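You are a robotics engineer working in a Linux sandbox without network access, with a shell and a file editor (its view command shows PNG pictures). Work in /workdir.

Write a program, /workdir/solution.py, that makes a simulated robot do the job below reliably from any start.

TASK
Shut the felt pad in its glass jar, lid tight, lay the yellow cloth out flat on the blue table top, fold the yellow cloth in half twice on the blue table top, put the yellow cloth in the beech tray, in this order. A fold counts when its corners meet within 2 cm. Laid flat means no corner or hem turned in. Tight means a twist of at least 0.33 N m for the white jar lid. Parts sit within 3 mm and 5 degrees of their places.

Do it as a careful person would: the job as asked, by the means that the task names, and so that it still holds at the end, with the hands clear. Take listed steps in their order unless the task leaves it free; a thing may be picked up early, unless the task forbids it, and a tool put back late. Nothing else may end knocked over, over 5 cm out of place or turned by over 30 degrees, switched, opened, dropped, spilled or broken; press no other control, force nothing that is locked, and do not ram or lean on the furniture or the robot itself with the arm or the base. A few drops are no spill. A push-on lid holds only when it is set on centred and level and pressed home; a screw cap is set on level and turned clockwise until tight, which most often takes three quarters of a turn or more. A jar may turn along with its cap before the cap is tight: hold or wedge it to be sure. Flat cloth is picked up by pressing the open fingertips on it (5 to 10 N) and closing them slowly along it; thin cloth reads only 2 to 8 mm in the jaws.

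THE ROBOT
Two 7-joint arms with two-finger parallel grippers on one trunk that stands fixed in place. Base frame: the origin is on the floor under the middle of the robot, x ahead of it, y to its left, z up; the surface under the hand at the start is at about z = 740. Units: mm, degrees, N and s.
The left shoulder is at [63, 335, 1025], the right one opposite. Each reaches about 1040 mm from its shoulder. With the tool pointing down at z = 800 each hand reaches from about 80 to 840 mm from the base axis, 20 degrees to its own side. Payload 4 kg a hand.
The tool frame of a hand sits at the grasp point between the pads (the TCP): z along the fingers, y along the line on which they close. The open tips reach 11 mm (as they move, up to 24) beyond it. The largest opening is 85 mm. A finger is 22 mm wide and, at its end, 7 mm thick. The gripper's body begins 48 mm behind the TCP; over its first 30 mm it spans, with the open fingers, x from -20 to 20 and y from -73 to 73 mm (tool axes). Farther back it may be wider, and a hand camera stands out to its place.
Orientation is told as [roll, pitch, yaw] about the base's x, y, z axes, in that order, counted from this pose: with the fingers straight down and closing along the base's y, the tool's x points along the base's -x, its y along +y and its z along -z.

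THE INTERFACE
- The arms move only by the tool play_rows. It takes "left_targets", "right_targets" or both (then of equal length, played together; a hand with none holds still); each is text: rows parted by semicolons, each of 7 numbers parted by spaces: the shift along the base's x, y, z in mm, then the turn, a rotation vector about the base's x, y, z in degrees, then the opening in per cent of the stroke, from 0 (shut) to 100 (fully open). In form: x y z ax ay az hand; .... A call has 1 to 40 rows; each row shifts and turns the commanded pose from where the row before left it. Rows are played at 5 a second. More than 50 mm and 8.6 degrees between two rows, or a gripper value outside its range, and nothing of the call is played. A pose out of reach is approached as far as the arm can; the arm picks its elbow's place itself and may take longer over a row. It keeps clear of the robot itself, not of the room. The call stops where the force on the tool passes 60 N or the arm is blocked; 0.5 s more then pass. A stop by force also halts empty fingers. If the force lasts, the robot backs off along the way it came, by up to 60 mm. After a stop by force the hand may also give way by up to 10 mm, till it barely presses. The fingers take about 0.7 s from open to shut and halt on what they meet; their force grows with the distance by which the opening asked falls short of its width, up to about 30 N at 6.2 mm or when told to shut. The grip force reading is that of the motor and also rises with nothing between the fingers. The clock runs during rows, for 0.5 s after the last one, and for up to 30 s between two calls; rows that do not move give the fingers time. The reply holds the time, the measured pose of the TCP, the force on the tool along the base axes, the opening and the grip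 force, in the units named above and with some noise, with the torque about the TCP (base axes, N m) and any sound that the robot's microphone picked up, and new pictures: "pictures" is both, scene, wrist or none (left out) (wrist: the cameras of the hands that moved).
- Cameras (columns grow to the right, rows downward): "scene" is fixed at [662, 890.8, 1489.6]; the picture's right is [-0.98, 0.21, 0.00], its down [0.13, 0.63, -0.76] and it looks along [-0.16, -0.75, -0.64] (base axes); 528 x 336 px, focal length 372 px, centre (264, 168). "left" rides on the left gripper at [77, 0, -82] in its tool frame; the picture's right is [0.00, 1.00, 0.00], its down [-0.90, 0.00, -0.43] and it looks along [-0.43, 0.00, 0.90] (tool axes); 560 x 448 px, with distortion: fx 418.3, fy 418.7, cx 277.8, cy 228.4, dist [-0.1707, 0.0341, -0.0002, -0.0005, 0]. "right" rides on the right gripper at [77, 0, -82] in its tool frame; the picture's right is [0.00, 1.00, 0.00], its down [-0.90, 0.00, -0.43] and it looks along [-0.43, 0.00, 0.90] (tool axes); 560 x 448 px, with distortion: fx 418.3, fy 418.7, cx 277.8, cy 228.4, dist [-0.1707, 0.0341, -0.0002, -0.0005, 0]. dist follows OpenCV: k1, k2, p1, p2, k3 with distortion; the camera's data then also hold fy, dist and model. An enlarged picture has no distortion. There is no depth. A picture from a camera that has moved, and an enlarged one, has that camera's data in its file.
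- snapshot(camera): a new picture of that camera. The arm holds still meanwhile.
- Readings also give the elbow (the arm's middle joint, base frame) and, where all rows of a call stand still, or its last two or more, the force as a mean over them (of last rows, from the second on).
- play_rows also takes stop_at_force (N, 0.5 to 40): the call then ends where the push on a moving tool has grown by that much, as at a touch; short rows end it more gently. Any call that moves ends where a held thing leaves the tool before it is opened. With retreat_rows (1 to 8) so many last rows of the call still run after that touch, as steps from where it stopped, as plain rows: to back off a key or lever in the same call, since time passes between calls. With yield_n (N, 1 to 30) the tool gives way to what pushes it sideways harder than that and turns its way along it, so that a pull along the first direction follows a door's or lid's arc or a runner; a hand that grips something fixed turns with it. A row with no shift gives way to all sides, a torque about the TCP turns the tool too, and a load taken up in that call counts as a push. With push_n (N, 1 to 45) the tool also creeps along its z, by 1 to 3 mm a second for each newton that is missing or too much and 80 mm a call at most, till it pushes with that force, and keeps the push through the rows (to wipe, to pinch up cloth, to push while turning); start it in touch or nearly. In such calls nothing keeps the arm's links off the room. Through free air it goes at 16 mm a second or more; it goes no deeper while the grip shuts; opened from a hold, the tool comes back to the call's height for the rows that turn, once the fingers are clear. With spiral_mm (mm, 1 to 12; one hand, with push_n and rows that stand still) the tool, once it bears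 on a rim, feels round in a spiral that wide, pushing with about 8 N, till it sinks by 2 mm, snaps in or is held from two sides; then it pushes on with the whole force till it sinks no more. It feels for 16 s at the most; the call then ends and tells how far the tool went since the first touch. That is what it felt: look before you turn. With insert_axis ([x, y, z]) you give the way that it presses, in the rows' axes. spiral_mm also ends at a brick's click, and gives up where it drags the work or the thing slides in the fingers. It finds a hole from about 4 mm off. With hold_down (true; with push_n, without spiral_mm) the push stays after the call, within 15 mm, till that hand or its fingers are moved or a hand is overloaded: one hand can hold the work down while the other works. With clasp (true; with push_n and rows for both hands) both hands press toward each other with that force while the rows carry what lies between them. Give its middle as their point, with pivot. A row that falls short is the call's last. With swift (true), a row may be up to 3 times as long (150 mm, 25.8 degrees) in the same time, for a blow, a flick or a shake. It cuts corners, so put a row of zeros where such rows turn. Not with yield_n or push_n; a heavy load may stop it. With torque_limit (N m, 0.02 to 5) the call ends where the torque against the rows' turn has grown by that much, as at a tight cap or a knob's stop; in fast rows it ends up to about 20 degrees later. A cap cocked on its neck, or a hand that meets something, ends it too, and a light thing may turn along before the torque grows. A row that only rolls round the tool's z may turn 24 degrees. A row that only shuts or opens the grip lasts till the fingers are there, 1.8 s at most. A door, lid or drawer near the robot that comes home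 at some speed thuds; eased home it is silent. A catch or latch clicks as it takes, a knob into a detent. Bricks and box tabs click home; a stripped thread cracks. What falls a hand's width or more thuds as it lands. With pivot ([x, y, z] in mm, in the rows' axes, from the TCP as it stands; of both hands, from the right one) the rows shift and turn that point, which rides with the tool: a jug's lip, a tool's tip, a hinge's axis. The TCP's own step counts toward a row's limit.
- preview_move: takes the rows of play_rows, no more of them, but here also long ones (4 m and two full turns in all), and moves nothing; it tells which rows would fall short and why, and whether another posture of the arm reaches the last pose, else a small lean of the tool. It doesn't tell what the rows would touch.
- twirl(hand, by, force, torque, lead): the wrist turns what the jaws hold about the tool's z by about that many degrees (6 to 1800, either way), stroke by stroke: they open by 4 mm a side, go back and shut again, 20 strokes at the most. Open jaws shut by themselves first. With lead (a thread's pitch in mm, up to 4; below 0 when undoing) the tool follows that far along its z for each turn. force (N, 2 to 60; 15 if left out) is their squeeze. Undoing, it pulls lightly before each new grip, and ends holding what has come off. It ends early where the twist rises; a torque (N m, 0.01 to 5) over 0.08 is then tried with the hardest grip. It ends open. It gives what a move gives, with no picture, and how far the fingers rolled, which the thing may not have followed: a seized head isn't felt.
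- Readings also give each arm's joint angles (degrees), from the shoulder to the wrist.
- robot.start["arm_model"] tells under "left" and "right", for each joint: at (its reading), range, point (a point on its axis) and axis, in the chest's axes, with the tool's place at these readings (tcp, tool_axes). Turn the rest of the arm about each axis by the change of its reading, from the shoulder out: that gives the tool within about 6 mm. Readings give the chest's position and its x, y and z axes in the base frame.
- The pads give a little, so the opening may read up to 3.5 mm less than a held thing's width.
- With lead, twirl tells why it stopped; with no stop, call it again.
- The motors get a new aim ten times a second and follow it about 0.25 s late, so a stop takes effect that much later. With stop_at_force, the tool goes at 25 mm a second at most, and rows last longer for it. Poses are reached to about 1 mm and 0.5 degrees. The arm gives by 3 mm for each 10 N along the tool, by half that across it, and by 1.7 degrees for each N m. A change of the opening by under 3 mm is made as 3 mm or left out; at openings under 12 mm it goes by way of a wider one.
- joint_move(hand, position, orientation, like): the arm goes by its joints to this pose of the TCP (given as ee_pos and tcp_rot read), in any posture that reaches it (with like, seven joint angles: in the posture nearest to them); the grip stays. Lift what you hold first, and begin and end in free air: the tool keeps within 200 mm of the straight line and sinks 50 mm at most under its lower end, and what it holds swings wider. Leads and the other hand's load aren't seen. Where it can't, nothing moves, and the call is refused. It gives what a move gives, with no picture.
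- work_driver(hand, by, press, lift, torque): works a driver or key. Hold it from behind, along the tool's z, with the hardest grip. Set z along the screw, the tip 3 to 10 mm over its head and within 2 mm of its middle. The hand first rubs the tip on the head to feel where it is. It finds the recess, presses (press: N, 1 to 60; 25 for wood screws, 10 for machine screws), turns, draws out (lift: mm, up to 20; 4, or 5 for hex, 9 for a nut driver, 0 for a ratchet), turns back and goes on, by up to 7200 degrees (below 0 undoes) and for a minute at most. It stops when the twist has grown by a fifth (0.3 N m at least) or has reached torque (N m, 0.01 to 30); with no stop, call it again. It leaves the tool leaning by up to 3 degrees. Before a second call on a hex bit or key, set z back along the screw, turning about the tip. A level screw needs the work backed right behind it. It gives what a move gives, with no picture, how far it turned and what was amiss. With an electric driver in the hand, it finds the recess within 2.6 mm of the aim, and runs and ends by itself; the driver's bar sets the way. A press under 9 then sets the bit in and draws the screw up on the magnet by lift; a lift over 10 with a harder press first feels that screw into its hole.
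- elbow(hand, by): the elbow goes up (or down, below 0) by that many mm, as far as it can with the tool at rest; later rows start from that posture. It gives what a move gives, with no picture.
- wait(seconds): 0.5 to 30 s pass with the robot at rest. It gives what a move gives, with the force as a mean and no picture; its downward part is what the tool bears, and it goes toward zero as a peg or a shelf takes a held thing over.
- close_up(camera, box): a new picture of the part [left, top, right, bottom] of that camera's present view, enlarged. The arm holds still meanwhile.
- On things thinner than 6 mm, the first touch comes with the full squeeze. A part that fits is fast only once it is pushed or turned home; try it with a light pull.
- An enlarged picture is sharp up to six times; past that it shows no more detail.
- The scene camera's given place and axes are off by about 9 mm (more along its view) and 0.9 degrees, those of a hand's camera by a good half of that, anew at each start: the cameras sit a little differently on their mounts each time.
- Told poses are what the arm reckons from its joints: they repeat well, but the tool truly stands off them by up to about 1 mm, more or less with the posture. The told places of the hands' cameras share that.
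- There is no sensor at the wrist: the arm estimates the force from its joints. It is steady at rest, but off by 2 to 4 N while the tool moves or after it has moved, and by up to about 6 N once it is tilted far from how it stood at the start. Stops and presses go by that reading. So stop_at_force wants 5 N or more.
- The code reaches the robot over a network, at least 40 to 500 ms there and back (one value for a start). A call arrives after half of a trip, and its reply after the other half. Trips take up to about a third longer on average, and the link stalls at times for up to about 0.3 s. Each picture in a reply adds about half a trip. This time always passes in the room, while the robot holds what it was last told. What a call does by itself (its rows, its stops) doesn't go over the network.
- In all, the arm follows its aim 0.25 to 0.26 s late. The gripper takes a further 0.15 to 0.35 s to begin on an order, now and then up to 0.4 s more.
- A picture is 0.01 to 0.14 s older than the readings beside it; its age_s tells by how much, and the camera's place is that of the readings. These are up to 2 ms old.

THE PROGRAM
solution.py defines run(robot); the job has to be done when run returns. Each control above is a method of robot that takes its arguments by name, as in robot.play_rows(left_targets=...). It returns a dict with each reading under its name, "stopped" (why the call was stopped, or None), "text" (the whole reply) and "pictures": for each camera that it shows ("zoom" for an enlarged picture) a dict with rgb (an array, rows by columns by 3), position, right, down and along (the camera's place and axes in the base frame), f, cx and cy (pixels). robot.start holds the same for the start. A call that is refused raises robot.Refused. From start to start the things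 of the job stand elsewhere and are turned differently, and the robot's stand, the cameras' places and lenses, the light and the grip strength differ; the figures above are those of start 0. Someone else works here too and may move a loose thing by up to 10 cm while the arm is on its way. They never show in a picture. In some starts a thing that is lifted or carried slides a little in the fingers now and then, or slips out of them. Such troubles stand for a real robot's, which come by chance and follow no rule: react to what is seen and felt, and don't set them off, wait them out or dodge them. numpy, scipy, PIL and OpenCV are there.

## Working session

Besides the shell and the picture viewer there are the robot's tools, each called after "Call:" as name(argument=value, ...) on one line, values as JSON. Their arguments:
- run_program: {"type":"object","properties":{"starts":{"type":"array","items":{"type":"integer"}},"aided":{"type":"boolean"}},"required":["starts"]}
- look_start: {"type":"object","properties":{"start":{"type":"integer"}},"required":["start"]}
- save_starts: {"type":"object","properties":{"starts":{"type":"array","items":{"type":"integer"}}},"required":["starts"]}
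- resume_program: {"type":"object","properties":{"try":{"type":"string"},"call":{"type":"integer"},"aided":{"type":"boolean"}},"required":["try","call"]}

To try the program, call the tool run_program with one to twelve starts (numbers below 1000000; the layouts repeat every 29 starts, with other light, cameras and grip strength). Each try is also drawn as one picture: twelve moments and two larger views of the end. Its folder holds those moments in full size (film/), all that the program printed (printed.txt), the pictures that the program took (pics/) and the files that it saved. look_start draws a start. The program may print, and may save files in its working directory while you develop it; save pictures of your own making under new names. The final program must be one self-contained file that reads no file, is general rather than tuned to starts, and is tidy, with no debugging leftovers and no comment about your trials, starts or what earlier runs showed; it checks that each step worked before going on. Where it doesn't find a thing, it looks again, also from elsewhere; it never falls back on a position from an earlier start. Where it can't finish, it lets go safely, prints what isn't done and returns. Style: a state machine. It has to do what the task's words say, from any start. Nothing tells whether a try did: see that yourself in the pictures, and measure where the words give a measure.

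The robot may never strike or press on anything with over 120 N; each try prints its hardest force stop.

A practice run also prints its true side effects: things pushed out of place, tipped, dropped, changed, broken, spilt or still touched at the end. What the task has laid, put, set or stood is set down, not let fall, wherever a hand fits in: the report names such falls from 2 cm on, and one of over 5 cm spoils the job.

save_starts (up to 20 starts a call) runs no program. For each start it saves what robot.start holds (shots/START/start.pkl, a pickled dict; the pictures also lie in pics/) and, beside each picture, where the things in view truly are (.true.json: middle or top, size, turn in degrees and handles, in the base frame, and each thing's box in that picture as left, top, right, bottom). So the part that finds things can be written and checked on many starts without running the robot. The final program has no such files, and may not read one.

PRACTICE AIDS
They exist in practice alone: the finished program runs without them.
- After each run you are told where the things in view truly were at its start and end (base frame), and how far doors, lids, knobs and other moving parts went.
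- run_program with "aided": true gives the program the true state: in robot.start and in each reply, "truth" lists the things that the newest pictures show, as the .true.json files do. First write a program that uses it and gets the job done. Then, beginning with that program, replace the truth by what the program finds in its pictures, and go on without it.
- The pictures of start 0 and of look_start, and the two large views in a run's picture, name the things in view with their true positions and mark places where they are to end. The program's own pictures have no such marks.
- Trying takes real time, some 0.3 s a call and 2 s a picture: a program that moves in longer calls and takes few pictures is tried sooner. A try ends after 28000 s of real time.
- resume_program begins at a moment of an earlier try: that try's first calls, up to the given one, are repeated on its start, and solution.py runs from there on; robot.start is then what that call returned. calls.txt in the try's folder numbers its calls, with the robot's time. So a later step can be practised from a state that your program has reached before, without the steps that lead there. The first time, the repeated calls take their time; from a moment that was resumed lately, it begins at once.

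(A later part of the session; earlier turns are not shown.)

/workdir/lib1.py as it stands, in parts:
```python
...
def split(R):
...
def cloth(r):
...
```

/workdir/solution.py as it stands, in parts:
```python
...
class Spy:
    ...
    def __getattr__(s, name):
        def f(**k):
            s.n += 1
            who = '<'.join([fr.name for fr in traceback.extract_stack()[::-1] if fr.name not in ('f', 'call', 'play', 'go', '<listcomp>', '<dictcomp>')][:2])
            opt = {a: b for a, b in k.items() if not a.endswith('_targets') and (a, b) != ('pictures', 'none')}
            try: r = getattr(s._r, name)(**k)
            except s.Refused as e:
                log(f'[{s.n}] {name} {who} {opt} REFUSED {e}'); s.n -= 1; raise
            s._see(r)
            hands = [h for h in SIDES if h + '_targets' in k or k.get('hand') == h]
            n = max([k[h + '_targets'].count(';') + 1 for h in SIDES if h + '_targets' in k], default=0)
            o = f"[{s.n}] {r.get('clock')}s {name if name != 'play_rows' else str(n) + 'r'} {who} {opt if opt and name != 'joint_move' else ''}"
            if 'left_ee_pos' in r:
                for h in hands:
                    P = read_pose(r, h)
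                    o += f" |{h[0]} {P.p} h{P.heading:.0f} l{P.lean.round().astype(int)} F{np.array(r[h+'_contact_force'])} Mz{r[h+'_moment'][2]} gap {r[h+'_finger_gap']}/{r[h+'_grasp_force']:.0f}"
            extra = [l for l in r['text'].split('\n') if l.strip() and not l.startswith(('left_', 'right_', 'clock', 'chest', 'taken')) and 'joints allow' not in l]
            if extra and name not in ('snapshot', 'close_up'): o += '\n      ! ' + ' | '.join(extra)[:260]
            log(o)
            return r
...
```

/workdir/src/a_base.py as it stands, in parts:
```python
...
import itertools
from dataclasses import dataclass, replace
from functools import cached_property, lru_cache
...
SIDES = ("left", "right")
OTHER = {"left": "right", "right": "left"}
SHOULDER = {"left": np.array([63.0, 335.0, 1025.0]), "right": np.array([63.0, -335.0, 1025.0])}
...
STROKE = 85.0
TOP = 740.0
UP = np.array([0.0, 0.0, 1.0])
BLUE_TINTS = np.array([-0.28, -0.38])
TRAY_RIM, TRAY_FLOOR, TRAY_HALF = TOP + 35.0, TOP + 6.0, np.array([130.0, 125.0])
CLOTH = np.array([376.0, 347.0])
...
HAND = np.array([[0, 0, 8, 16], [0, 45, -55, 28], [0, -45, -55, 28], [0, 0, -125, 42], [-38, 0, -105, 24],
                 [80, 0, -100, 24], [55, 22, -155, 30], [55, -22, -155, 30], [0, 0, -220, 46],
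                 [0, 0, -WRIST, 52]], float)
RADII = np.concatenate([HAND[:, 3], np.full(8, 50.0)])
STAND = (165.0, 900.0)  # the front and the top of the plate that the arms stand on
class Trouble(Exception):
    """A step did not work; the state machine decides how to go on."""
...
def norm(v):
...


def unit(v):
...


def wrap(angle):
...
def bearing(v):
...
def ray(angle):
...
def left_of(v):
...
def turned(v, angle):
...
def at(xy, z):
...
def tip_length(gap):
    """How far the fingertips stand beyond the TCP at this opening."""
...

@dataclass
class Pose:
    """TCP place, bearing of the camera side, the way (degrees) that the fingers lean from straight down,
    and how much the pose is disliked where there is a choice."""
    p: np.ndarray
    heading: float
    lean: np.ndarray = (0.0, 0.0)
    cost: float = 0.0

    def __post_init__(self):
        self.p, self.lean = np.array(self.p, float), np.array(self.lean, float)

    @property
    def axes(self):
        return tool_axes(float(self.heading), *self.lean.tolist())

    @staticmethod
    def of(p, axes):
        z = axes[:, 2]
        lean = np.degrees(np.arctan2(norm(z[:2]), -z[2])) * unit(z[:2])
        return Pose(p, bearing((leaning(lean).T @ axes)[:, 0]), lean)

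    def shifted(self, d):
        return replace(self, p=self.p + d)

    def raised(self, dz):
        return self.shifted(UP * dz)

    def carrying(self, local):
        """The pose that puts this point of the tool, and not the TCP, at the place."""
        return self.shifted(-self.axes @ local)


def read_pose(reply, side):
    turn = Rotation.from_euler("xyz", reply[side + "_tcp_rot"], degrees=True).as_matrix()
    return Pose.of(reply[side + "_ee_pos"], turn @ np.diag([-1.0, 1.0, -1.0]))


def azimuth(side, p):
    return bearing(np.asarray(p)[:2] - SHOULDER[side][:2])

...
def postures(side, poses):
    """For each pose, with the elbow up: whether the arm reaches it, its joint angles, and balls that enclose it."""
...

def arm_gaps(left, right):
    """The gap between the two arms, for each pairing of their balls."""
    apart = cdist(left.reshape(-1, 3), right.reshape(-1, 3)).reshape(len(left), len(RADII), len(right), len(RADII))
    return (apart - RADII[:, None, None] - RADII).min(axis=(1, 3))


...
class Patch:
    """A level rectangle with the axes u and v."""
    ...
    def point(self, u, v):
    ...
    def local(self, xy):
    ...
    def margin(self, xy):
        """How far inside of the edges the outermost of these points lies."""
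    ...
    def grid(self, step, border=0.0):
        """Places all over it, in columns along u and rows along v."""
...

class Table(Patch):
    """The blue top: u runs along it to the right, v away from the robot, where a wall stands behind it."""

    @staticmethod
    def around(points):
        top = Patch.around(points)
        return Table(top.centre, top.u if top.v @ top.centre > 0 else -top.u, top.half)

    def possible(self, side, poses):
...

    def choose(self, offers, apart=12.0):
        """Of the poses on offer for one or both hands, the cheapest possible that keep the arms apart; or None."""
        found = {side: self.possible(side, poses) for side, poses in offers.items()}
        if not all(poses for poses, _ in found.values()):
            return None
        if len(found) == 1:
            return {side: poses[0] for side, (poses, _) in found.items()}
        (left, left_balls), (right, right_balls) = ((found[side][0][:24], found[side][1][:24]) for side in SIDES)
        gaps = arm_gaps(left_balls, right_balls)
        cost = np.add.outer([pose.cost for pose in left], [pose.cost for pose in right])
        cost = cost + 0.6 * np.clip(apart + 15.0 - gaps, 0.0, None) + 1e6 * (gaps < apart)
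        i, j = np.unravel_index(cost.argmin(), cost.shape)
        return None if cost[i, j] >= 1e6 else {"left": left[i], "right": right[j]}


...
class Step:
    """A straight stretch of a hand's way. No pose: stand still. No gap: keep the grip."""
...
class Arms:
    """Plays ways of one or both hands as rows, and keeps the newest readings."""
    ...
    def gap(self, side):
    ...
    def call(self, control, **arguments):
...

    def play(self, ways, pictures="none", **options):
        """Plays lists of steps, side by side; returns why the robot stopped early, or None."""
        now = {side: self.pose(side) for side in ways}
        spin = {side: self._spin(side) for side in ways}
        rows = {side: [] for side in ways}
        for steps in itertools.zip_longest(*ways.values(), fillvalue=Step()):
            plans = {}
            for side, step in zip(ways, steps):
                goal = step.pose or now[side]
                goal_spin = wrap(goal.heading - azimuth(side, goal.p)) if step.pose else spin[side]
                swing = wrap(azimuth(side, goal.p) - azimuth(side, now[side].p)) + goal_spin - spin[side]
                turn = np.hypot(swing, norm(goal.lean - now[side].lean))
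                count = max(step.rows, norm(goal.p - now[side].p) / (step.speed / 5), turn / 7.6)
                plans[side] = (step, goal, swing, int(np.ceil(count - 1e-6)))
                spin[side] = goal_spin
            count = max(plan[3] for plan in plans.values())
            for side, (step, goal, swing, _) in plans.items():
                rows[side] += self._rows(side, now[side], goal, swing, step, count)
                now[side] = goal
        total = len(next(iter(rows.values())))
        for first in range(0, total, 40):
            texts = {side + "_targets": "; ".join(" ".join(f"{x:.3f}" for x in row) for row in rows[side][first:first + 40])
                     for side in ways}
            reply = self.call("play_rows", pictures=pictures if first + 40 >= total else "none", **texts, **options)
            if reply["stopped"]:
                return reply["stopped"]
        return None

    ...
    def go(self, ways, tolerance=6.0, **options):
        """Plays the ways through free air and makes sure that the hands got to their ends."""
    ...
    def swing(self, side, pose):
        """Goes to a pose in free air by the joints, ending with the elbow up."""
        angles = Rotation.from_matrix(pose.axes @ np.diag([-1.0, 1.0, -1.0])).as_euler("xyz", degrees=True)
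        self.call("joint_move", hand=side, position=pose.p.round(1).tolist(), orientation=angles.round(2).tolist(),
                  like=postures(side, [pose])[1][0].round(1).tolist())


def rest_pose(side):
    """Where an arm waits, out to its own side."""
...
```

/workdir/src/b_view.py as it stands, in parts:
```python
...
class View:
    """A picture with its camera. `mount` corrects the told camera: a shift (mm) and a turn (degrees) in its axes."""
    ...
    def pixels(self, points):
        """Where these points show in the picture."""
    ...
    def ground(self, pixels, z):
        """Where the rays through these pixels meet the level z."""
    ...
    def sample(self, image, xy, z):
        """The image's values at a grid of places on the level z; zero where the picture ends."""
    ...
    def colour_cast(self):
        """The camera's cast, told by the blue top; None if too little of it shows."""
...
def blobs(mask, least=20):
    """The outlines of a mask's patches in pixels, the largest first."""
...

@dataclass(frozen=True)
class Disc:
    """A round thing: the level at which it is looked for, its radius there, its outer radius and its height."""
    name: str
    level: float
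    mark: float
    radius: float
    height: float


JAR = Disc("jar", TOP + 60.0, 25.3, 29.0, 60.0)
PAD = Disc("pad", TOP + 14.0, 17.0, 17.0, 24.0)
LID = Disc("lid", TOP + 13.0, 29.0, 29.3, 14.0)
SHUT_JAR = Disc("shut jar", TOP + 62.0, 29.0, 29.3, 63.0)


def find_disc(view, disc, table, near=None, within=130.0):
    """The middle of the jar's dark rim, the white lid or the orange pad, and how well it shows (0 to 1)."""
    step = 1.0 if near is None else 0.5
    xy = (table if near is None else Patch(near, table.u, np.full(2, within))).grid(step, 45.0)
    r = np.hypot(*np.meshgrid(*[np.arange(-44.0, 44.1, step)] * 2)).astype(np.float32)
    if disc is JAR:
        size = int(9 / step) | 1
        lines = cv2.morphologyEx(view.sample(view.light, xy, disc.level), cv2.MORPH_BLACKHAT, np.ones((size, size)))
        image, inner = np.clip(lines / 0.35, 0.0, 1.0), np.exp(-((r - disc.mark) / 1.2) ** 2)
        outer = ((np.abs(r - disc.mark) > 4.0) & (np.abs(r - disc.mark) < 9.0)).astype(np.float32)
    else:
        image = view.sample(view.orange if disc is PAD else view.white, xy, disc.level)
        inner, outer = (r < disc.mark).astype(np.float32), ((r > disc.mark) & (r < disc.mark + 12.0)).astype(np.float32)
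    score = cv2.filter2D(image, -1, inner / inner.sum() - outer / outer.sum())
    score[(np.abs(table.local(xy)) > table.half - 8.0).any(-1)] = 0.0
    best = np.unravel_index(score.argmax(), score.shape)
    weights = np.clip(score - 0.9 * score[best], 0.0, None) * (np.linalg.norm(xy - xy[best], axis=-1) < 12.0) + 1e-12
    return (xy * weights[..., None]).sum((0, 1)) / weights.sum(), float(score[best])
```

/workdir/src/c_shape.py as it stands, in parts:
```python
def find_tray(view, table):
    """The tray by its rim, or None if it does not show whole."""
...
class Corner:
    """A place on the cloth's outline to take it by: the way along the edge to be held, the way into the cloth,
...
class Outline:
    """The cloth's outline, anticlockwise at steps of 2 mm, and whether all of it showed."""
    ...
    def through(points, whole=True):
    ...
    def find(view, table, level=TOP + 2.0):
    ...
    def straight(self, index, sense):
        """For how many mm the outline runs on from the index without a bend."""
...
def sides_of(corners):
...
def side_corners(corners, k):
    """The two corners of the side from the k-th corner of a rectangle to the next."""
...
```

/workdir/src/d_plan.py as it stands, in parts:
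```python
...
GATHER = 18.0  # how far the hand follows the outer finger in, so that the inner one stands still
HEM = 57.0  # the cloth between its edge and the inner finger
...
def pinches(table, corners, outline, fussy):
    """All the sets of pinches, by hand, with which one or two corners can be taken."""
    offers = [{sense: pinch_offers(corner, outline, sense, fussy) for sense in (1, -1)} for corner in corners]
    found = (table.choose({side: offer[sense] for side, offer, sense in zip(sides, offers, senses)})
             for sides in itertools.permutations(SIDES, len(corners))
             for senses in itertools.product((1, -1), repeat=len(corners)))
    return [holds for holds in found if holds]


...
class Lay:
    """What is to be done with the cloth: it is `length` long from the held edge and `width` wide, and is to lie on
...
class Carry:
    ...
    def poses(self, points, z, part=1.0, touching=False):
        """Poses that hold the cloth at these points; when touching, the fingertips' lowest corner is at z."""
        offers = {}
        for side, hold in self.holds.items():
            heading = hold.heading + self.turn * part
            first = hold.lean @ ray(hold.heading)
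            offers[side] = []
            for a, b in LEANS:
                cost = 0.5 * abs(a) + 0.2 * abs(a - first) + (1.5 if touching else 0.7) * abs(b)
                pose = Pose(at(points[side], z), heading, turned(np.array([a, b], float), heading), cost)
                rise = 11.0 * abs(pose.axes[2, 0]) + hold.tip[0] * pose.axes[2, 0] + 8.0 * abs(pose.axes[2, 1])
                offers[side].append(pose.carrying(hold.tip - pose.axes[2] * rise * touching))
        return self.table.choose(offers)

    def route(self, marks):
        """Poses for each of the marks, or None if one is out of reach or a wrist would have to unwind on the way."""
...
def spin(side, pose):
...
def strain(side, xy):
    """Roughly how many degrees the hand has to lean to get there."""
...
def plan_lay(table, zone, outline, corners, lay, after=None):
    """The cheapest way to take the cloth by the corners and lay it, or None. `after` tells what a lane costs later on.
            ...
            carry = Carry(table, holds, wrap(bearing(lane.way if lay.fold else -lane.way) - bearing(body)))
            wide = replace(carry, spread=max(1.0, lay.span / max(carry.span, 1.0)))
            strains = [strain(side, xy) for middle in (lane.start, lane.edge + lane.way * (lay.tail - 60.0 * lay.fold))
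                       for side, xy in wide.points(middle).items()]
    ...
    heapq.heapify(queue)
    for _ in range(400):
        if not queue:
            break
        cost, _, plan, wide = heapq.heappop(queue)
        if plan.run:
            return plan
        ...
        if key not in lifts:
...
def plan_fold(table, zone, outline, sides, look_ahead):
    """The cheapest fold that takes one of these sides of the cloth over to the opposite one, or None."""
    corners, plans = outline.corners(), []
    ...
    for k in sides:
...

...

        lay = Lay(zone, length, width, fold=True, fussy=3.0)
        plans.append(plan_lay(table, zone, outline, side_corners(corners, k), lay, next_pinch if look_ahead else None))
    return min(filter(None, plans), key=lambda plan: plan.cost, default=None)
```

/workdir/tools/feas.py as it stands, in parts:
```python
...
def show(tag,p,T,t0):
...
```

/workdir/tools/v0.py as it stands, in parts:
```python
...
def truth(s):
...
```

```bash
cd /workdir; python - <<'E'
s=open('src/a_base.py').read()
a=s.index('class Table(Patch)'); b=s.index('    def choose(')
s=s[:a]+'''@dataclass
class Table(Patch):
    """The blue top: u runs along it to the right, v away from the robot, where a wall stands behind it.
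    What the hands have to keep off is given as upright cylinders: x, y, top, radius."""
    things: np.ndarray = field(default_factory=lambda: np.zeros((0, 4)))

    @staticmethod
    def around(points):
        top = Patch.around(points)
        return Table(top.centre, top.u if top.v @ top.centre > 0 else -top.u, top.half)

    def room(self, centres, radii):
        """For each set of balls, its distance from the nearest of the things."""
        if not len(self.things):
            return np.full(len(centres), np.inf)
        beside = cdist(centres.reshape(-1, 3)[:, :2], self.things[:, :2]).reshape(*centres.shape[:2], -1) - self.things[:, 3]
        above = centres[:, :, 2:] - self.things[:, 2]
        return (np.hypot(np.maximum(beside, 0.0), np.maximum(above, 0.0)) - radii[:, None]).min(axis=(1, 2))

    def possible(self, side, poses, gap=0.0):
        """Those of the poses that the arm reaches without touching anything, the cheapest first, and the balls for each."""
        if not poses:
            return [], []
        reached, _, balls = postures(side, poses)
        off_wall = (self.local(balls)[:, :, 1] + RADII).max(1) < self.half[1] + 6.0
        off_top = (balls[:, 1:, 2] - RADII[1:]).min(1) > TOP + 2.0
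        off_stand = (np.maximum(balls[:, :, 0] - STAND[0], balls[:, :, 2] - STAND[1]) > RADII).all(1)
        kept = np.flatnonzero(reached & off_wall & off_top & off_stand)
        if not len(kept):
            return [], []
        fingers = np.array([[0.0, k * (gap / 2 + out), tip_length(gap) - back] for k in (-1, 1) for out, back in ((2, 9), (10, 36))])
        centres = np.array([poses[i].p + fingers @ poses[i].axes.T for i in kept])
        room = self.room(np.concatenate([centres, balls[kept, 1:len(HAND)]], 1),
                         np.concatenate([[10.0, 15.0, 10.0, 15.0], HAND[1:, 3]]))
        found = [(replace(poses[i], cost=poses[i].cost + max(0.0, 20.0 - free)), i) for i, free in zip(kept, room) if free > 1.0]
        found.sort(key=lambda item: item[0].cost)
        return [pose for pose, _ in found], balls[[i for _, i in found]]

    def first(self, side, poses, gap=0.0):
        """The cheapest possible one of the poses, or None."""
        return next(iter(self.possible(side, list(poses), gap)[0]), None)

    def clear(self, pose):
        """The pose taken up and back to where the hand can travel and turn."""
        back = max(0.0, self.local(pose.p)[1] - self.half[1] + 150.0)
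        return pose.shifted(at(-back * self.v, max(0.0, TRAVEL - pose.p[2])))

'''+s[b:]
s=s.replace("def choose(self, offers, apart=12.0):","def choose(self, offers, gap=0.0, apart=12.0):").replace("self.possible(side, poses) for side, poses in offers","self.possible(side, poses, gap) for side, poses in offers")
s=s.replace("import dataclass, replace","import dataclass, field, replace").replace("TOP = 740.0\n","TOP = 740.0\nTRAVEL = TOP + 150.0\nCAMERA = np.array([77.0, 0.0, -82.0])\n")
s=s.replace("    def choose(","    def choose(",1)
s=s.replace('''        """Goes to a pose in free air by the joints, ending with the elbow up."""
''','''        """Goes to a pose in free air by the joints, ending with the elbow up."""
''')
open('src/a_base.py','w').write(s)
s=open('src/d_plan.py').read()
s=s.replace("for side, offer, sense in zip(sides, offers, senses)})","for side, offer, sense in zip(sides, offers, senses)}, PINCH)")
s=s.replace("        return self.table.choose(offers)","        return self.table.choose(offers, PINCH * touching)")
s=s.replace("""    for _ in range(400):
        if not queue:
            break
""","""    for _ in range(400):
        if not queue or sum(bool(item[2].run) for item in queue) > 14:
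            break
""")
open('src/d_plan.py','w').write(s)
s=open('src/b_view.py').read()
a=s.index('@dataclass(frozen=True)'); b=s.index('def find_disc')
s=s[:a]+'''@dataclass(frozen=True)
class Disc:
    """A round thing: the level at which it is looked for and its radius there, its outer radius and its height,
    the TCP's level for gripping it, and the opening asked for then."""
    name: str
    level: float
    mark: float
    radius: float
    height: float
    grip: float
    squeeze: float


JAR = Disc("jar", TOP + 60.0, 25.3, 29.0, 60.0, TOP + 48.0, 0.0)
PAD = Disc("pad", TOP + 14.0, 17.0, 17.0, 24.0, TOP + 37.0, 27.0)
LID = Disc("lid", TOP + 13.5, 29.0, 29.3, 14.0, TOP + 23.0, 0.0)
SHUT_JAR = Disc("shut jar", TOP + 63.0, 29.0, 29.3, 66.0, TOP + 48.0, 0.0)


'''+s[b:]
open('src/b_view.py','w').write(s)
E
cat > src/e_cell.py <<'E'


# ---------------------------------------------------------------- looking about

def view_offers(side, target, distance, spin=0.0, aim=(17.0, 0.0), slant=0.0):
    """Poses from which the hand's camera sees the target, as nearly `slant` from straight above as may be."""
    way = azimuth(side, target)
    for angle in np.arange(-16.0, 57.0, 8.0):
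        down, out = ray(angle)
        lean = ray(way) * angle + turned(np.array(aim), way + spin)
        if norm(lean) < 66.0:
            yield Pose(target - distance * at(ray(way) * out, -down), way + spin, lean, abs(angle - slant)).carrying(CAMERA)


class Cell:
    """The arms and cameras, and what is known of the top and the things on it."""

    def __init__(self, robot):
        self.arms = Arms(robot)
        self.mounts = {camera: np.zeros(6) for camera in SIDES + ("scene",)}
        self.casts = {camera: np.zeros(2) for camera in self.mounts}
        self.top = self.tray = self.outline = None
        self.places = {}

    def table(self, without=(), cloth=False):
        """The top with the things that the hands have to keep off."""
        things = [[*xy, TOP + disc.height, disc.radius] for disc, xy in self.places.items() if disc not in without]
        if self.tray:
            rim = Outline.through(replace(self.tray, half=self.tray.half - 4.0).corners).points[::8]
            things += [[*xy, TRAY_RIM, 7.0] for xy in rim]
        if cloth and self.outline:
            spots = np.vstack([self.outline.points[::7], Patch.around(self.outline.points).grid(25.0).reshape(-1, 2)])
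            depths = [self.outline.depth(xy) for xy in spots]
            things += [[*xy, TOP + min(25.0 + 1.2 * depth, 85.0), min(depth, 17.0) + 1.0]
                       for xy, depth in zip(spots, depths) if depth > -1.0]
        return replace(self.top, things=np.reshape(things, (-1, 4)))

    def nearer(self, xy):
        return min(SIDES, key=lambda side: norm(xy - SHOULDER[side][:2]))

    def view(self, camera):
        """The camera's picture from the newest reply, or else a new one."""
        picture = (self.arms.reply.get("pictures") or {}).get(camera)
        if picture is None:
            picture = self.arms.call("snapshot", camera=camera)["pictures"][camera]
        cast = View(picture, cast=self.casts[camera]).colour_cast()
        if cast is not None:
            self.casts[camera] = cast
        return View(picture, self.mounts[camera], self.casts[camera])

    def travel(self, goals, gap=STROKE, pictures="none"):
        """Takes empty hands to their goals by way of free air; a hand without a goal is sent to rest."""
        away = [side for side in SIDES if side not in goals and norm(self.arms.pose(side).p - rest_pose(side).p) > 20.0]
        ways = {side: [Step(self.top.clear(self.arms.pose(side))), Step(self.top.clear(goal), gap), Step(goal), Step(rows=2)]
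                for side, goal in goals.items()}
        if away:
            self.arms.go({side: [Step(self.top.clear(self.arms.pose(side))), Step(rest_pose(side), STROKE)] for side in away},
                         tolerance=15.0)
        if ways:
            self.arms.go(ways, pictures=pictures)

    def look(self, side, target, distance, **how):
        """The view of a hand's camera on the target from this far."""
        pose = self.table().first(side, view_offers(side, target, distance, **how))
        if pose is None or pose.p[2] < TOP + 110.0:
            raise Trouble("a place can't be looked at")
        self.travel({side: pose}, pictures="wrist")
        return self.view(side)

    def find_top(self):
        """A first idea of the blue top, from the fixed camera."""
        view = self.view("scene")
        found = blobs(ndimage.binary_opening(view.blue), least=3000)
        if not found:
            raise Trouble("the blue top does not show")
        self.top = Table.around(view.ground(found[0], TOP))

    def survey(self, shift=0.0):
        """Looks over the whole top, and measures it and the tray. Returns the views."""
        views = []
        for part in (0.5, 0.0, -0.55):
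            xy = self.top.point(part * self.top.half[0] + shift, 0.0)
            views.append(self.look(self.nearer(xy), at(xy, TOP), 620.0, slant=8.0 + abs(shift) / 8.0))
        edges = [view.ground(blob, TOP) for view in views for blob in blobs(ndimage.binary_opening(view.blue, iterations=2), 1500)]
        self.top = Table.around(np.vstack([edge for edge in edges if self.top.margin(edge.mean(0)) > 0.0]))
        self.tray = next(filter(None, (find_tray(view, self.top) for view in views)), self.tray)
        outlines = list(filter(None, (Outline.find(view, self.top) for view in views)))
        self.outline = max(outlines, key=lambda outline: (outline.whole, outline.share), default=None)
        return views

    def search(self, discs):
        """Looks for these things all over the top, from other places each time, till all have shown."""
        for shift in (0.0, -110.0, 110.0):
            views = self.survey(shift)
            found = {disc: max((find_disc(view, disc, self.top) for view in views), key=lambda hit: hit[1]) for disc in discs}
            self.places = {disc: xy for disc, (xy, score) in found.items() if score > SHOWN[disc]}
            if len(self.places) == len(discs) and self.tray:
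                return True
        return False

    def spot(self, disc, view, within=130.0):
        """Looks for the thing near its last place; notes and returns how far it has gone, or raises Trouble."""
        xy, score = find_disc(view, disc, self.top, self.places[disc], within)
        if score < SHOWN[disc]:
            raise Trouble(f"the {disc.name} does not show where it was")
        gone, self.places[disc] = norm(xy - self.places[disc]), xy
        return gone

    def calibrate(self, side, known):
        """Finds how the hand's camera truly sits, from views of the jar's rim; `known`: the jar's place is known well."""
        sights = []
        for distance, spin_by, aim in ((520.0, 0.0, (12.0, 20.0)), (520.0, 0.0, (12.0, -20.0)), (230.0, -60.0, (8.0, -12.0)),
                                       (230.0, 0.0, (34.0, 0.0)), (230.0, 60.0, (8.0, 12.0))):
            for further in (0.0, 70.0, 140.0, 210.0):
                pose = self.table().first(side, view_offers(side, at(self.places[JAR], JAR.level), distance + further, spin_by, aim))
                if pose and pose.p[2] > TOP + 125.0:
                    self.travel({side: pose}, pictures="wrist")
                    view = self.view(side)
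                    xy, score = find_disc(view, JAR, self.top, self.places[JAR], 40.0)
                    if score > SHOWN[JAR]:
                        sights.append((view.picture, view.pixels(at(xy, JAR.level)), 0.5 + (distance + further) / 700.0))
                    break

        def misfit(x):
            misses = [(View(picture, x[:6]).ground(pixel, JAR.level)[0] - self.places[JAR] - x[6:]) / spread
                      for picture, pixel, spread in sights]
            return np.concatenate(misses + [x[:3] / 4.0, x[3:6] / 0.4, x[6:] / (1.0 if known else 30.0)])

        fit = least_squares(misfit, np.zeros(8))
        if len(sights) < 3 or np.abs(fit.fun[:-8]).max() > 3.5:
            raise Trouble(f"the views of the jar from the {side} hand do not agree")
        self.mounts[side], self.places[JAR] = fit.x[:6], self.places[JAR] + fit.x[6:]

    def look_at_cloth(self, near):
        """The cloth's whole outline, seen from above; it is looked for round `near` first."""
        side, best = self.nearer(near), None
        for hand, distance, spin_by in ((side, 620.0, 0.0), (side, 680.0, 0.0), (side, 680.0, 40.0), (OTHER[side], 680.0, 0.0)):
            outline = Outline.find(self.look(hand, at(near, TOP), distance, spin=spin_by, aim=(20.0, 0.0), slant=8.0), self.top)
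            if outline:
                best, near = outline, Patch.around(outline.points).centre
                if outline.whole:
                    break
        if best is None:
            self.survey()
            best = self.outline
        if best is None:
            raise Trouble("the cloth does not show")
        self.outline = best
        return best

    def let_go(self):
        """Sets down whatever the hands may hold, opens them and takes them up."""
        arms = self.arms
        shut = [side for side in SIDES if arms.asked[side] < arms.gap(side) - 1.0]
        if shut and self.top:
            inward = max(60.0 - self.top.half[1] - self.top.local(arms.pose(side).p)[1] for side in shut)
            if inward > 45.0:
                arms.play({side: [Step(arms.pose(side).shifted(at(self.top.v * (inward + 60.0), 0.0)), speed=100.0)] for side in shut})
            for side in shut:
                pose = arms.pose(side)
                arms.play({side: [Step(pose.raised(min(0.0, TOP + 27.0 - pose.p[2])), speed=100.0)]}, stop_at_force=7.0)
        arms.play({side: [Step(gap=min(STROKE, max(arms.gap(side) + 22.0, PINCH)), rows=5, ramp=True)] for side in SIDES})
        low = [side for side in SIDES if arms.pose(side).p[2] < TRAVEL]
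        if low:
            arms.play({side: [Step(arms.pose(side).shifted(-45.0 * arms.pose(side).axes[:, 2] + 10.0 * UP), speed=100.0),
                              Step(arms.pose(side).shifted(-45.0 * arms.pose(side).axes[:, 2] + 110.0 * UP))] for side in low})
E
cat >> src/b_view.py <<'E'
E
sed -i 's/^SHUT_JAR = .*/&\nSHOWN = {JAR: 0.36, PAD: 0.3, LID: 0.5, SHUT_JAR: 0.5}  # the least score of a thing that is there/' src/b_view.py
cat > src/f_jar.py <<'E'


# ---------------------------------------------------------------- the jar

ON_RIM = TOP + 76.0  # the TCP's level when the lid that it holds sits level on the jar
ON_LID = TOP + 73.0  # and for gripping the lid once it is screwed down
TWIST = 0.6


class JarWork:
    """One hand, the worker, moves the round things; the other holds the jar while its lid is tightened."""

    def __init__(self, cell):
        self.cell, self.arms = cell, cell.arms
        self.hand = cell.nearer(np.mean(list(cell.places.values()), axis=0))

    def grips(self, disc, xy, tilts, z=None):
        """The best pose for the worker on a round thing at xy, leaning only about the line on which the fingers close."""
        way = azimuth(self.hand, xy)
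        offers = [Pose(at(xy, (z or disc.grip) + 11.0 * abs(ray(tilt)[1]) * (disc is LID)), way + spin_by,
                       ray(way + spin_by) * tilt, 3.0 * abs(tilt) + abs(spin_by) / 30.0)
                  for spin_by in range(-135, 136, 15) for tilt in tilts]
        return self.cell.table((disc,), cloth=True).first(self.hand, offers, opening(disc))

    def take(self, disc, tilts=(0.0,)):
        """Grips the thing, after a last look from just above it."""
        cell, side = self.cell, self.hand
        for _ in range(4):
            pose = self.grips(disc, cell.places[disc], tilts)
            if pose is None:
                raise Trouble(f"the {disc.name} can't be gripped where it is")
            cell.travel({side: pose.raised(95.0)}, pictures="wrist")
            if cell.spot(disc, cell.view(side)) < 8.0:
                break
        else:
            raise Trouble(f"the {disc.name} does not keep still")
        pose = replace(pose, p=at(cell.places[disc], pose.p[2]))
        self.arms.go({side: [Step(pose.raised(TOP + disc.height + 28.0 - pose.p[2]), opening(disc), rows=3)]})
        if self.arms.play({side: [Step(pose, speed=100.0)]}, stop_at_force=8.0):
            raise Trouble(f"the fingers met something on the way to the {disc.name}")
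        self.arms.play({side: [Step(gap=disc.squeeze, rows=5, ramp=True), Step(rows=2)]})
        self.check_hold(disc)

    def check_hold(self, disc):
        if not disc.squeeze + 1.0 < self.arms.gap(self.hand) < 2.0 * disc.radius + 4.0 or (
                self.arms.gap(self.hand) < 1.5 * disc.radius):
            raise Trouble(f"the {disc.name} is not in the fingers")

    def heights(self, disc, points):
        """How far the thing has to be lifted at each of the points to clear the others."""
        things = self.cell.table((disc,), cloth=True).things
        near = cdist(points, things[:, :2]) < things[:, 3] + disc.radius + 22.0
        return np.where(near, things[:, 2] - TOP + 14.0, 8.0).max(1, initial=8.0)

    def carry(self, disc, goal, pictures="none"):
        """Takes the held thing to the goal, no higher than it has to be."""
        side, start = self.hand, self.arms.pose(self.hand)
        parts = np.linspace(0.0, 1.0, 2 + int(norm(goal.p[:2] - start.p[:2]) / 22.0))
        points = start.p[:2] + parts[:, None] * (goal.p[:2] - start.p[:2])
        lifts = ndimage.maximum_filter1d(self.heights(disc, points), 3)
        steps = []
        for part, xy, lift in zip(parts, points, lifts):
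            heading = azimuth(side, xy) + spin(side, start) + part * (spin(side, goal) - spin(side, start))
            steps.append(Step(Pose(at(xy, start.p[2] + lift), heading, turned(start.lean, heading - start.heading)), speed=150.0))
        self.arms.go({side: steps + [Step(goal, speed=150.0), Step(rows=2)]}, pictures=pictures)
        self.check_hold(disc)

    def set_down(self, disc, xy):
        """Carries the held thing to xy and stands it on the top."""
        side, held = self.hand, self.arms.pose(self.hand)
        goal = self.grips(disc, xy, (held.lean @ ray(held.heading),))
        if goal is None:
            raise Trouble(f"the {disc.name} can't be set down")
        self.carry(disc, goal.raised(8.0))
        self.arms.play({side: [Step(goal.raised(-1.5), speed=60.0)]}, stop_at_force=6.0)
        self.cell.places[disc] = xy
        self.release(disc)

    def release(self, disc, pictures="none"):
        self.arms.go({self.hand: [Step(gap=opening(disc), rows=5, ramp=True), Step(rows=1),
                                  Step(self.arms.pose(self.hand).raised(95.0), speed=150.0), Step(rows=2)]}, pictures=pictures)

    def spots(self, disc, wish):
        """Free places on the top for the thing, in the order of the wish, and of the way there being low and short."""
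        cell, here = self.cell, self.cell.places[disc]
        things = cell.table((disc,), cloth=True).things
        spots = cell.top.grid(20.0, -disc.radius - 10.0).reshape(-1, 2)
        room = (cdist(spots, things[:, :2]) - things[:, 3]).min(1, initial=500.0) - disc.radius
        spots = spots[(room > 28.0) & np.array([cell.tray.margin(xy) < 0.0 for xy in spots])]
        climbs = [self.heights(disc, np.linspace(here, xy, 12)[2:]).max() for xy in spots]
        return spots[np.argsort([wish(xy) + 0.3 * norm(xy - here) + 4.0 * climb for xy, climb in zip(spots, climbs)])]

    def move(self, disc, fits, wish=lambda xy: 0.0):
        """Moves the thing to the best free place that fits. Tells whether there was one."""
        pose = self.grips(disc, self.cell.places[disc], TILTS)
        if pose is None:
            return False
        tilt = pose.lean @ ray(pose.heading)
        xy = next((xy for xy in self.spots(disc, wish) if fits(xy) and self.grips(disc, xy, (tilt,))), None)
        if xy is None:
            return False
        self.take(disc, (tilt,))
        self.set_down(disc, xy)
        return True

    def fetch(self, disc):
        """Brings the thing to where it can be gripped from straight above, if it isn't there. Tells whether it is now."""
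        def upright(xy):
            return self.grips(disc, xy, (0.0,)) is not None

        return upright(self.cell.places[disc]) or self.move(disc, upright, lambda xy: 8.0 * strain(self.hand, xy))

    def holding(self, xy):
        """Poses for tightening a jar at xy: the worker's on the lid, and the other hand's round the glass; or None."""
        holder, way = OTHER[self.hand], azimuth(OTHER[self.hand], xy)
        if strain(self.hand, xy) > 6.0 or strain(holder, xy) > 66.0 or self.cell.top.local(xy)[1] > self.cell.top.half[1] - 135.0:
            return None
        table = self.cell.table(tuple(self.cell.places), cloth=True)
        for off in (0.0, 12.0, -12.0, 24.0, -24.0, 36.0, -36.0, 48.0, -48.0):
            heading = way + off
            hold = Pose(at(xy - 12.0 * ray(heading), TOP + 32.0), heading, ray(heading) * 71.0)
            turns = [Pose(at(xy, ON_LID), heading + k) for k in (-24.0, 0.0, 24.0)]
            way_in = [hold, hold.shifted(-35.0 * hold.axes[:, 2]), backed_off(hold), backed_off(hold).raised(110.0)]
            (holds, low), (_, high) = table.possible(holder, way_in, STROKE), table.possible(self.hand, turns, STROKE)
            if len(holds) == len(way_in) and len(high) == len(turns) and arm_gaps(low, high, tips=False).min() > 0.0:
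                return turns[1], hold
        return None

    def stand_jar(self, jar):
        """Sees to it that the jar stands where both hands can work on it. Tells whether it does."""
        return bool(self.holding(self.cell.places[jar])) or self.move(jar, self.holding)

    def bring_over_jar(self, disc, z, spin_by):
        """Carries the held thing to just short of the jar, looks where that stands, and returns the pose over it."""
        cell, side = self.cell, self.hand
        way = azimuth(side, cell.places[JAR])
        offers = [Pose(at(cell.places[JAR] - 85.0 * ray(way + turn), disc.grip + 16.0), way + turn, cost=abs(turn - spin_by))
                  for turn in range(-135, 136, 15)]
        table = cell.table((disc,), cloth=True)
        peek = next(filter(None, (table.first(side, [pose.raised(lift) for pose in offers
                                                     if self.heights(disc, pose.p[None, :2])[0] <= lift + 16.0], 2.0 * disc.radius)
                                  for lift in (0.0, 60.0, 90.0))), None)
        if peek is None:
            raise Trouble("there is no room beside the jar")
        self.carry(disc, peek, pictures="wrist")
        if cell.spot(JAR, cell.view(side)) > 25.0:
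            self.set_down(disc, self.spots(disc, lambda xy: 8.0 * strain(side, xy) + norm(xy - peek.p[:2]))[0])
            raise Trouble("the jar has been moved")
        over = replace(peek, p=at(cell.places[JAR], z))
        self.arms.go({side: [Step(peek.raised(max(0.0, disc.grip + 72.0 - peek.p[2])), speed=150.0),
                             Step(over.raised(max(disc.grip + 72.0, peek.p[2]) - z), speed=150.0)]})
        return over

    def pad_is_in(self):
        places = self.cell.places
        return norm(places[PAD] - places[JAR]) < 16.0

    def put_pad_in(self):
        """The fingers are too wide for the jar's mouth, so they let go of the pad at the rim."""
        cell, side = self.cell, self.hand
        self.take(PAD)
        over = self.bring_over_jar(PAD, TOP + 83.0, 0.0)
        self.arms.play({side: [Step(over, speed=100.0)]}, stop_at_force=6.0)
        self.arms.play({side: [Step(gap=46.0, rows=4, ramp=True), Step(rows=2), Step(self.arms.pose(side).raised(60.0))]})
        cell.places[PAD] = cell.places[JAR]
        view = cell.look(side, at(cell.places[JAR], JAR.level), 240.0)
        cell.spot(JAR, view)
        cell.spot(PAD, view)

    def screw_lid_on(self):
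        """Sets the lid on level and turns it clockwise till the jar turns along."""
        cell, arms, side = self.cell, self.arms, self.hand
        self.take(LID)
        over = self.bring_over_jar(LID, ON_RIM, 90.0)
        arms.play({side: [Step(over.raised(-5.0), speed=60.0)]}, stop_at_force=6.0)
        if arms.pose(side).p[2] > ON_RIM + 3.0:
            arms.go({side: [Step(over.raised(25.0), speed=100.0)]})
            self.set_down(LID, self.spots(LID, lambda xy: 8.0 * strain(side, xy) + norm(xy - over.p[:2]))[0])
            raise Trouble("the lid did not sit level on the jar")
        cell.places = {SHUT_JAR: cell.places[JAR]}
        way, left_to_turn = azimuth(side, over.p), 430.0
        while left_to_turn > 20.0:
            pose = arms.pose(side)
            turn = min(left_to_turn, spin(side, pose) + 140.0)
            stopped = arms.play({side: [Step(replace(pose, heading=pose.heading - turn))]}, push_n=10.0, torque_limit=0.3)
            left_to_turn = 0.0 if stopped else left_to_turn - turn
            if left_to_turn > 20.0:
                again = Pose(at(pose.p, ON_LID + 1.5), way + min(140.0, left_to_turn - 130.0))
                arms.go({side: [Step(gap=72.0, rows=4, ramp=True), Step(again), Step(gap=0.0, rows=4, ramp=True), Step(rows=2)]})
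        self.release(LID)

    def tighten(self):
        """Turns the lid stroke by stroke, with the jar held, till it resists. Tells whether it does."""
        cell, arms, side, holder = self.cell, self.arms, self.hand, OTHER[self.hand]
        on_lid, hold = self.holding(cell.places[SHUT_JAR])
        cell.travel({side: on_lid.raised(130.0).shifted(at(-40.0 * ray(on_lid.heading), 0.0))})
        arms.swing(holder, backed_off(hold).raised(110.0))
        arms.go({holder: [Step(backed_off(hold), STROKE, speed=150.0)]})
        before = cell.places[SHUT_JAR]
        try:
            if cell.spot(SHUT_JAR, cell.view(side)) > 12.0:
                raise Trouble("the jar has been moved")
            on_lid, hold = (pose.shifted(at(cell.places[SHUT_JAR] - before, 0.0)) for pose in (on_lid, hold))
            if arms.play({holder: [Step(hold, speed=100.0)]}, stop_at_force=9.0):
                raise Trouble("the holding hand met something")
            arms.play({holder: [Step(gap=0.0, rows=6, ramp=True), Step(rows=2)]})
            if not 52.0 < arms.gap(holder) < 62.0:
                raise Trouble("the jar is not in the holding hand")
            return self.strokes(on_lid)
        finally:
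            arms.play({side: [Step(gap=STROKE, rows=4, ramp=True), Step(on_lid.raised(130.0), speed=150.0)]})
            arms.play({holder: [Step(gap=STROKE, rows=5, ramp=True), Step(rows=1), Step(backed_off(hold), speed=100.0),
                                Step(backed_off(hold).raised(110.0))]})
            arms.swing(holder, rest_pose(holder))

    def strokes(self, on_lid):
        arms, side = self.arms, self.hand
        first, last = (replace(on_lid, heading=on_lid.heading + turn) for turn in (22.0, -22.0))
        arms.go({side: [Step(first.raised(130.0), 74.0), Step(first.raised(25.0))]})
        if arms.play({side: [Step(first, speed=100.0)]}, stop_at_force=8.0):
            raise Trouble("the fingers met something on the way to the lid")
        for _ in range(12):
            arms.play({side: [Step(gap=0.0, rows=4, ramp=True), Step(rows=3)]})
            self.check_hold(LID)
            before = arms.reply[side + "_moment"][2]
            arms.play({side: [Step(last, rows=14)]}, torque_limit=TWIST)
            if abs(arms.reply[side + "_moment"][2] - before) > 0.75 * TWIST:
                return True
            arms.go({side: [Step(gap=74.0, rows=4, ramp=True), Step(first)]})
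        return False

    def park(self):
        """Stands the shut jar at the left end of the top, out of the cloth's way."""
        top = self.cell.top

        def at_end(xy):
            return top.local(xy)[0] < 55.0 - top.half[0]

        if at_end(self.cell.places[SHUT_JAR]):
            return True
        for tilt in TILTS[::2]:
            xy = next((xy for xy in self.spots(SHUT_JAR, lambda xy: -0.5 * abs(top.local(xy)[1]))
                       if at_end(xy) and self.grips(SHUT_JAR, xy, (tilt,))), None)
            if xy is not None and self.grips(SHUT_JAR, self.cell.places[SHUT_JAR], (tilt,)):
                self.take(SHUT_JAR, (tilt,))
                self.set_down(SHUT_JAR, xy)
                return True
        return False


TILTS = (0.0, 5.0, 10.0, 15.0, 20.0, 25.0, 30.0, 35.0, 40.0)


def opening(disc):
    return min(2.0 * disc.radius + 20.0, STROKE)


def backed_off(pose):
    return pose.shifted(-70.0 * pose.axes[:, 2])
E
python - <<'E'
s=open('/workdir/src/a_base.py').read()
s=s.replace('''def arm_gaps(left, right):
    """The gap between the two arms, for each pairing of their balls."""
''','''def arm_gaps(left, right, tips=True):
    """The gap between the two arms, for each pairing of their sets of balls; with or without the fingertips."""
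''').replace("    return (apart - RADII[:, None, None] - RADII).min(axis=(1, 3))","    skip = 0 if tips else 1\n    return (apart - RADII[:, None, None] - RADII)[:, skip:, :, skip:].min(axis=(1, 3))")
open('/workdir/src/a_base.py','w').write(s)
E
cat > src/g_cloth.py <<'E'


# ---------------------------------------------------------------- the cloth

def is_flat(outline):
    """Whether the outline is that of the whole cloth, with no corner or hem turned in."""
    corners = outline.corners()
    sides = sides_of(corners)
    return bool(outline.whole and outline.share > 0.955 and np.abs(sides - np.tile(CLOTH, 2)).max() < 17.0
                and min(outline.depth(xy) for xy in corners) > -9.0)


def fold_miss(outline, long, short):
    """Roughly by how much the corners of a folded cloth miss each other, told by how much larger its outline is than
    `long` by `short`, where `short` is the halved side."""
    sides = sides_of(outline.corners())
    return min(max(np.hypot(2.0 * max(0.0, sides[k + 1] - short), max(0.0, sides[[k, k - 2]].max() - long)),
                   np.hypot(2.0 * max(0.0, sides[k - 1] - short), 0.0), long - sides[[k, k - 2]].min(),
                   short - sides[[k + 1, k - 1]].min()) for k in (0, 1))


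def edge_corner(outline, index, sense, angle):
    along = outline.way(index, sense)
    return Corner(outline.points[index], along, sense * left_of(along), angle)


def tip_corner(outline, index):
    inward = turned(outline.way(index, 1), outline.angle(index) / 2)
    return Corner(outline.points[index], turned(inward, 45.0), turned(inward, -45.0), 45.0)


def spreading_choices(outline, table, trail):
    """Pairs of places to take a crumpled cloth by, with their worth and whether the cloth is slack between them.
    Best are the two ends of a whole edge, next a square corner and a point far along its edge, last any two tips.
    What trailed in the last lay hung free, so its corners are true ones, and single."""
    points, count = outline.points, len(outline.points)
    tips = [i for i in outline.tips() if table.margin(points[i]) > 0.0]
    square = {i: np.exp(-((outline.angle(i) - 90.0) / 22.0) ** 2) for i in tips}
    fresh = {i: np.clip(1.0 - ((points[i] - points) @ trail).max() / 220.0, 0.0, 1.0) if trail is not None else 0.0 for i in tips}
    angle = 75.0 if outline.share < 0.62 else 0.0
    for i, sense in itertools.product(tips, (1, -1)):
        end = (i + sense * int(outline.straight(i, sense) / 2)) % count
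        j = min(tips, key=lambda k: norm(points[k] - points[end]))
        chord = norm(points[j] - points[i])
        if norm(points[j] - points[end]) < 30.0 and CLOTH[1] - 28.0 < chord < CLOTH[0] + 14.0:
            worth = 2.6 + square[i] + square[j] + fresh[i] + fresh[j] - np.abs(CLOTH - 5.0 - chord).min() / 30.0
            yield worth, [edge_corner(outline, i, sense, angle), edge_corner(outline, j, -sense, angle)], False
            continue
        length = norm(points[end] - points[i])
        flap = np.radians(np.clip(2.0 * outline.angle(end) - 180.0, 1.0, 90.0))
        length = min(length, CLOTH[1]) - 15.0 - max(0.0, min((CLOTH.mean() - length) * np.cos(flap), HEM / np.tan(flap)))
        if length > 165.0:
            far = (i + sense * int(length / 2)) % count
            yield (square[i] * (1.0 + 1.5 * length / CLOTH[0] + fresh[i]),
                   [edge_corner(outline, i, sense, angle), edge_corner(outline, far, -sense, angle)], False)
    for i, j in itertools.combinations(tips, 2):
        apart = norm(points[i] - points[j])
        if 175.0 < apart < 400.0:
            worth = 0.3 + 0.3 * (square[i] + square[j]) + 0.4 * (square[i] * fresh[i] + square[j] * fresh[j])
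            yield worth, [tip_corner(outline, i), tip_corner(outline, j)], True


class ClothWork:
    """Pinches the cloth up, lets it hang, and lays it down again: flat, folded, or in the tray."""

    def __init__(self, cell):
        self.cell, self.arms = cell, cell.arms
        self.chance = np.random.default_rng(1)
        self.trail = None
        self.shares = []
        self.size = None
        self.expected = None

    def zone(self):
        """The free part of the top, between the jar at its left end and the tray."""
        cell, top = self.cell, self.cell.top
        left = max([-top.half[0] + 30.0] + [top.local(xy)[0] + 68.0 for disc, xy in cell.places.items() if disc is SHUT_JAR])
        right = top.local(cell.tray.corners)[:, 0].min() - 12.0
        left = min(left, right - 425.0)
        return Patch(top.point((left + right) / 2, 0.0), top.u, np.array([(right - left) / 2, top.half[1] - 18.0]))

    def look(self):
        cell = self.cell
        near = next(xy for xy in (self.expected, cell.outline and cell.outline.middle, self.zone().centre) if xy is not None)
        self.expected = None
        return cell.look_at_cloth(near)

    def pinch(self, plan, corners, exact):
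        """Presses the open fingertips on the cloth and closes them along it, after a last look from just above."""
        cell, arms, holds = self.cell, self.arms, plan.carry.holds
        cell.travel({side: hold.raised(95.0) for side, hold in holds.items()}, PINCH, pictures="wrist")
        for side, hold in list(holds.items()):
            corner = min(corners, key=lambda corner: norm(corner.point - hold.point))
            seen = Outline.find(cell.view(side), cell.top, TOP + 2.0)
            shift = seen.corner(-corner.along, -corner.inward) - corner.point if seen and exact else np.zeros(2)
            if seen is None or abs(seen.depth(corner.point)) > 25.0 or norm(shift) > 14.0:
                raise Trouble("the cloth is not where it was")
            holds[side] = replace(hold.shifted(at(shift, 0.0)), point=hold.point + shift)
            corner.point = corner.point + shift
        arms.go({side: [Step(hold.raised(14.0), speed=150.0)] for side, hold in holds.items()}, tolerance=12.0)
        arms.play({side: [Step(rows=7)] for side in holds}, push_n=8.0, insert_axis=[0.0, 0.0, -1.0])
        grown = tip_length(14.0) - tip_length(PINCH)
        arms.play({side: [Step(arms.pose(side).shifted(at(hold.closing * GATHER, 0.0) - grown * hold.axes[:, 2]), 14.0, rows=6, ramp=True),
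                          Step(gap=0.0, rows=2)] for side, hold in holds.items()}, push_n=8.0, insert_axis=[0.0, 0.0, -1.0])
        if not self.holds_all(holds):
            self.release(plan, 0.0)
            raise Trouble("the fingers caught no cloth")

    def holds_all(self, holds):
        return all(self.arms.gap(side) > 1.2 for side in holds)

    def follow(self, route, speed, pictures="none"):
        """Goes along a route with the cloth; a hand that loses it on the way goes on all the same."""
        ways = {side: [Step(poses[side], speed=speed) for poses in route] for side in route[0]}
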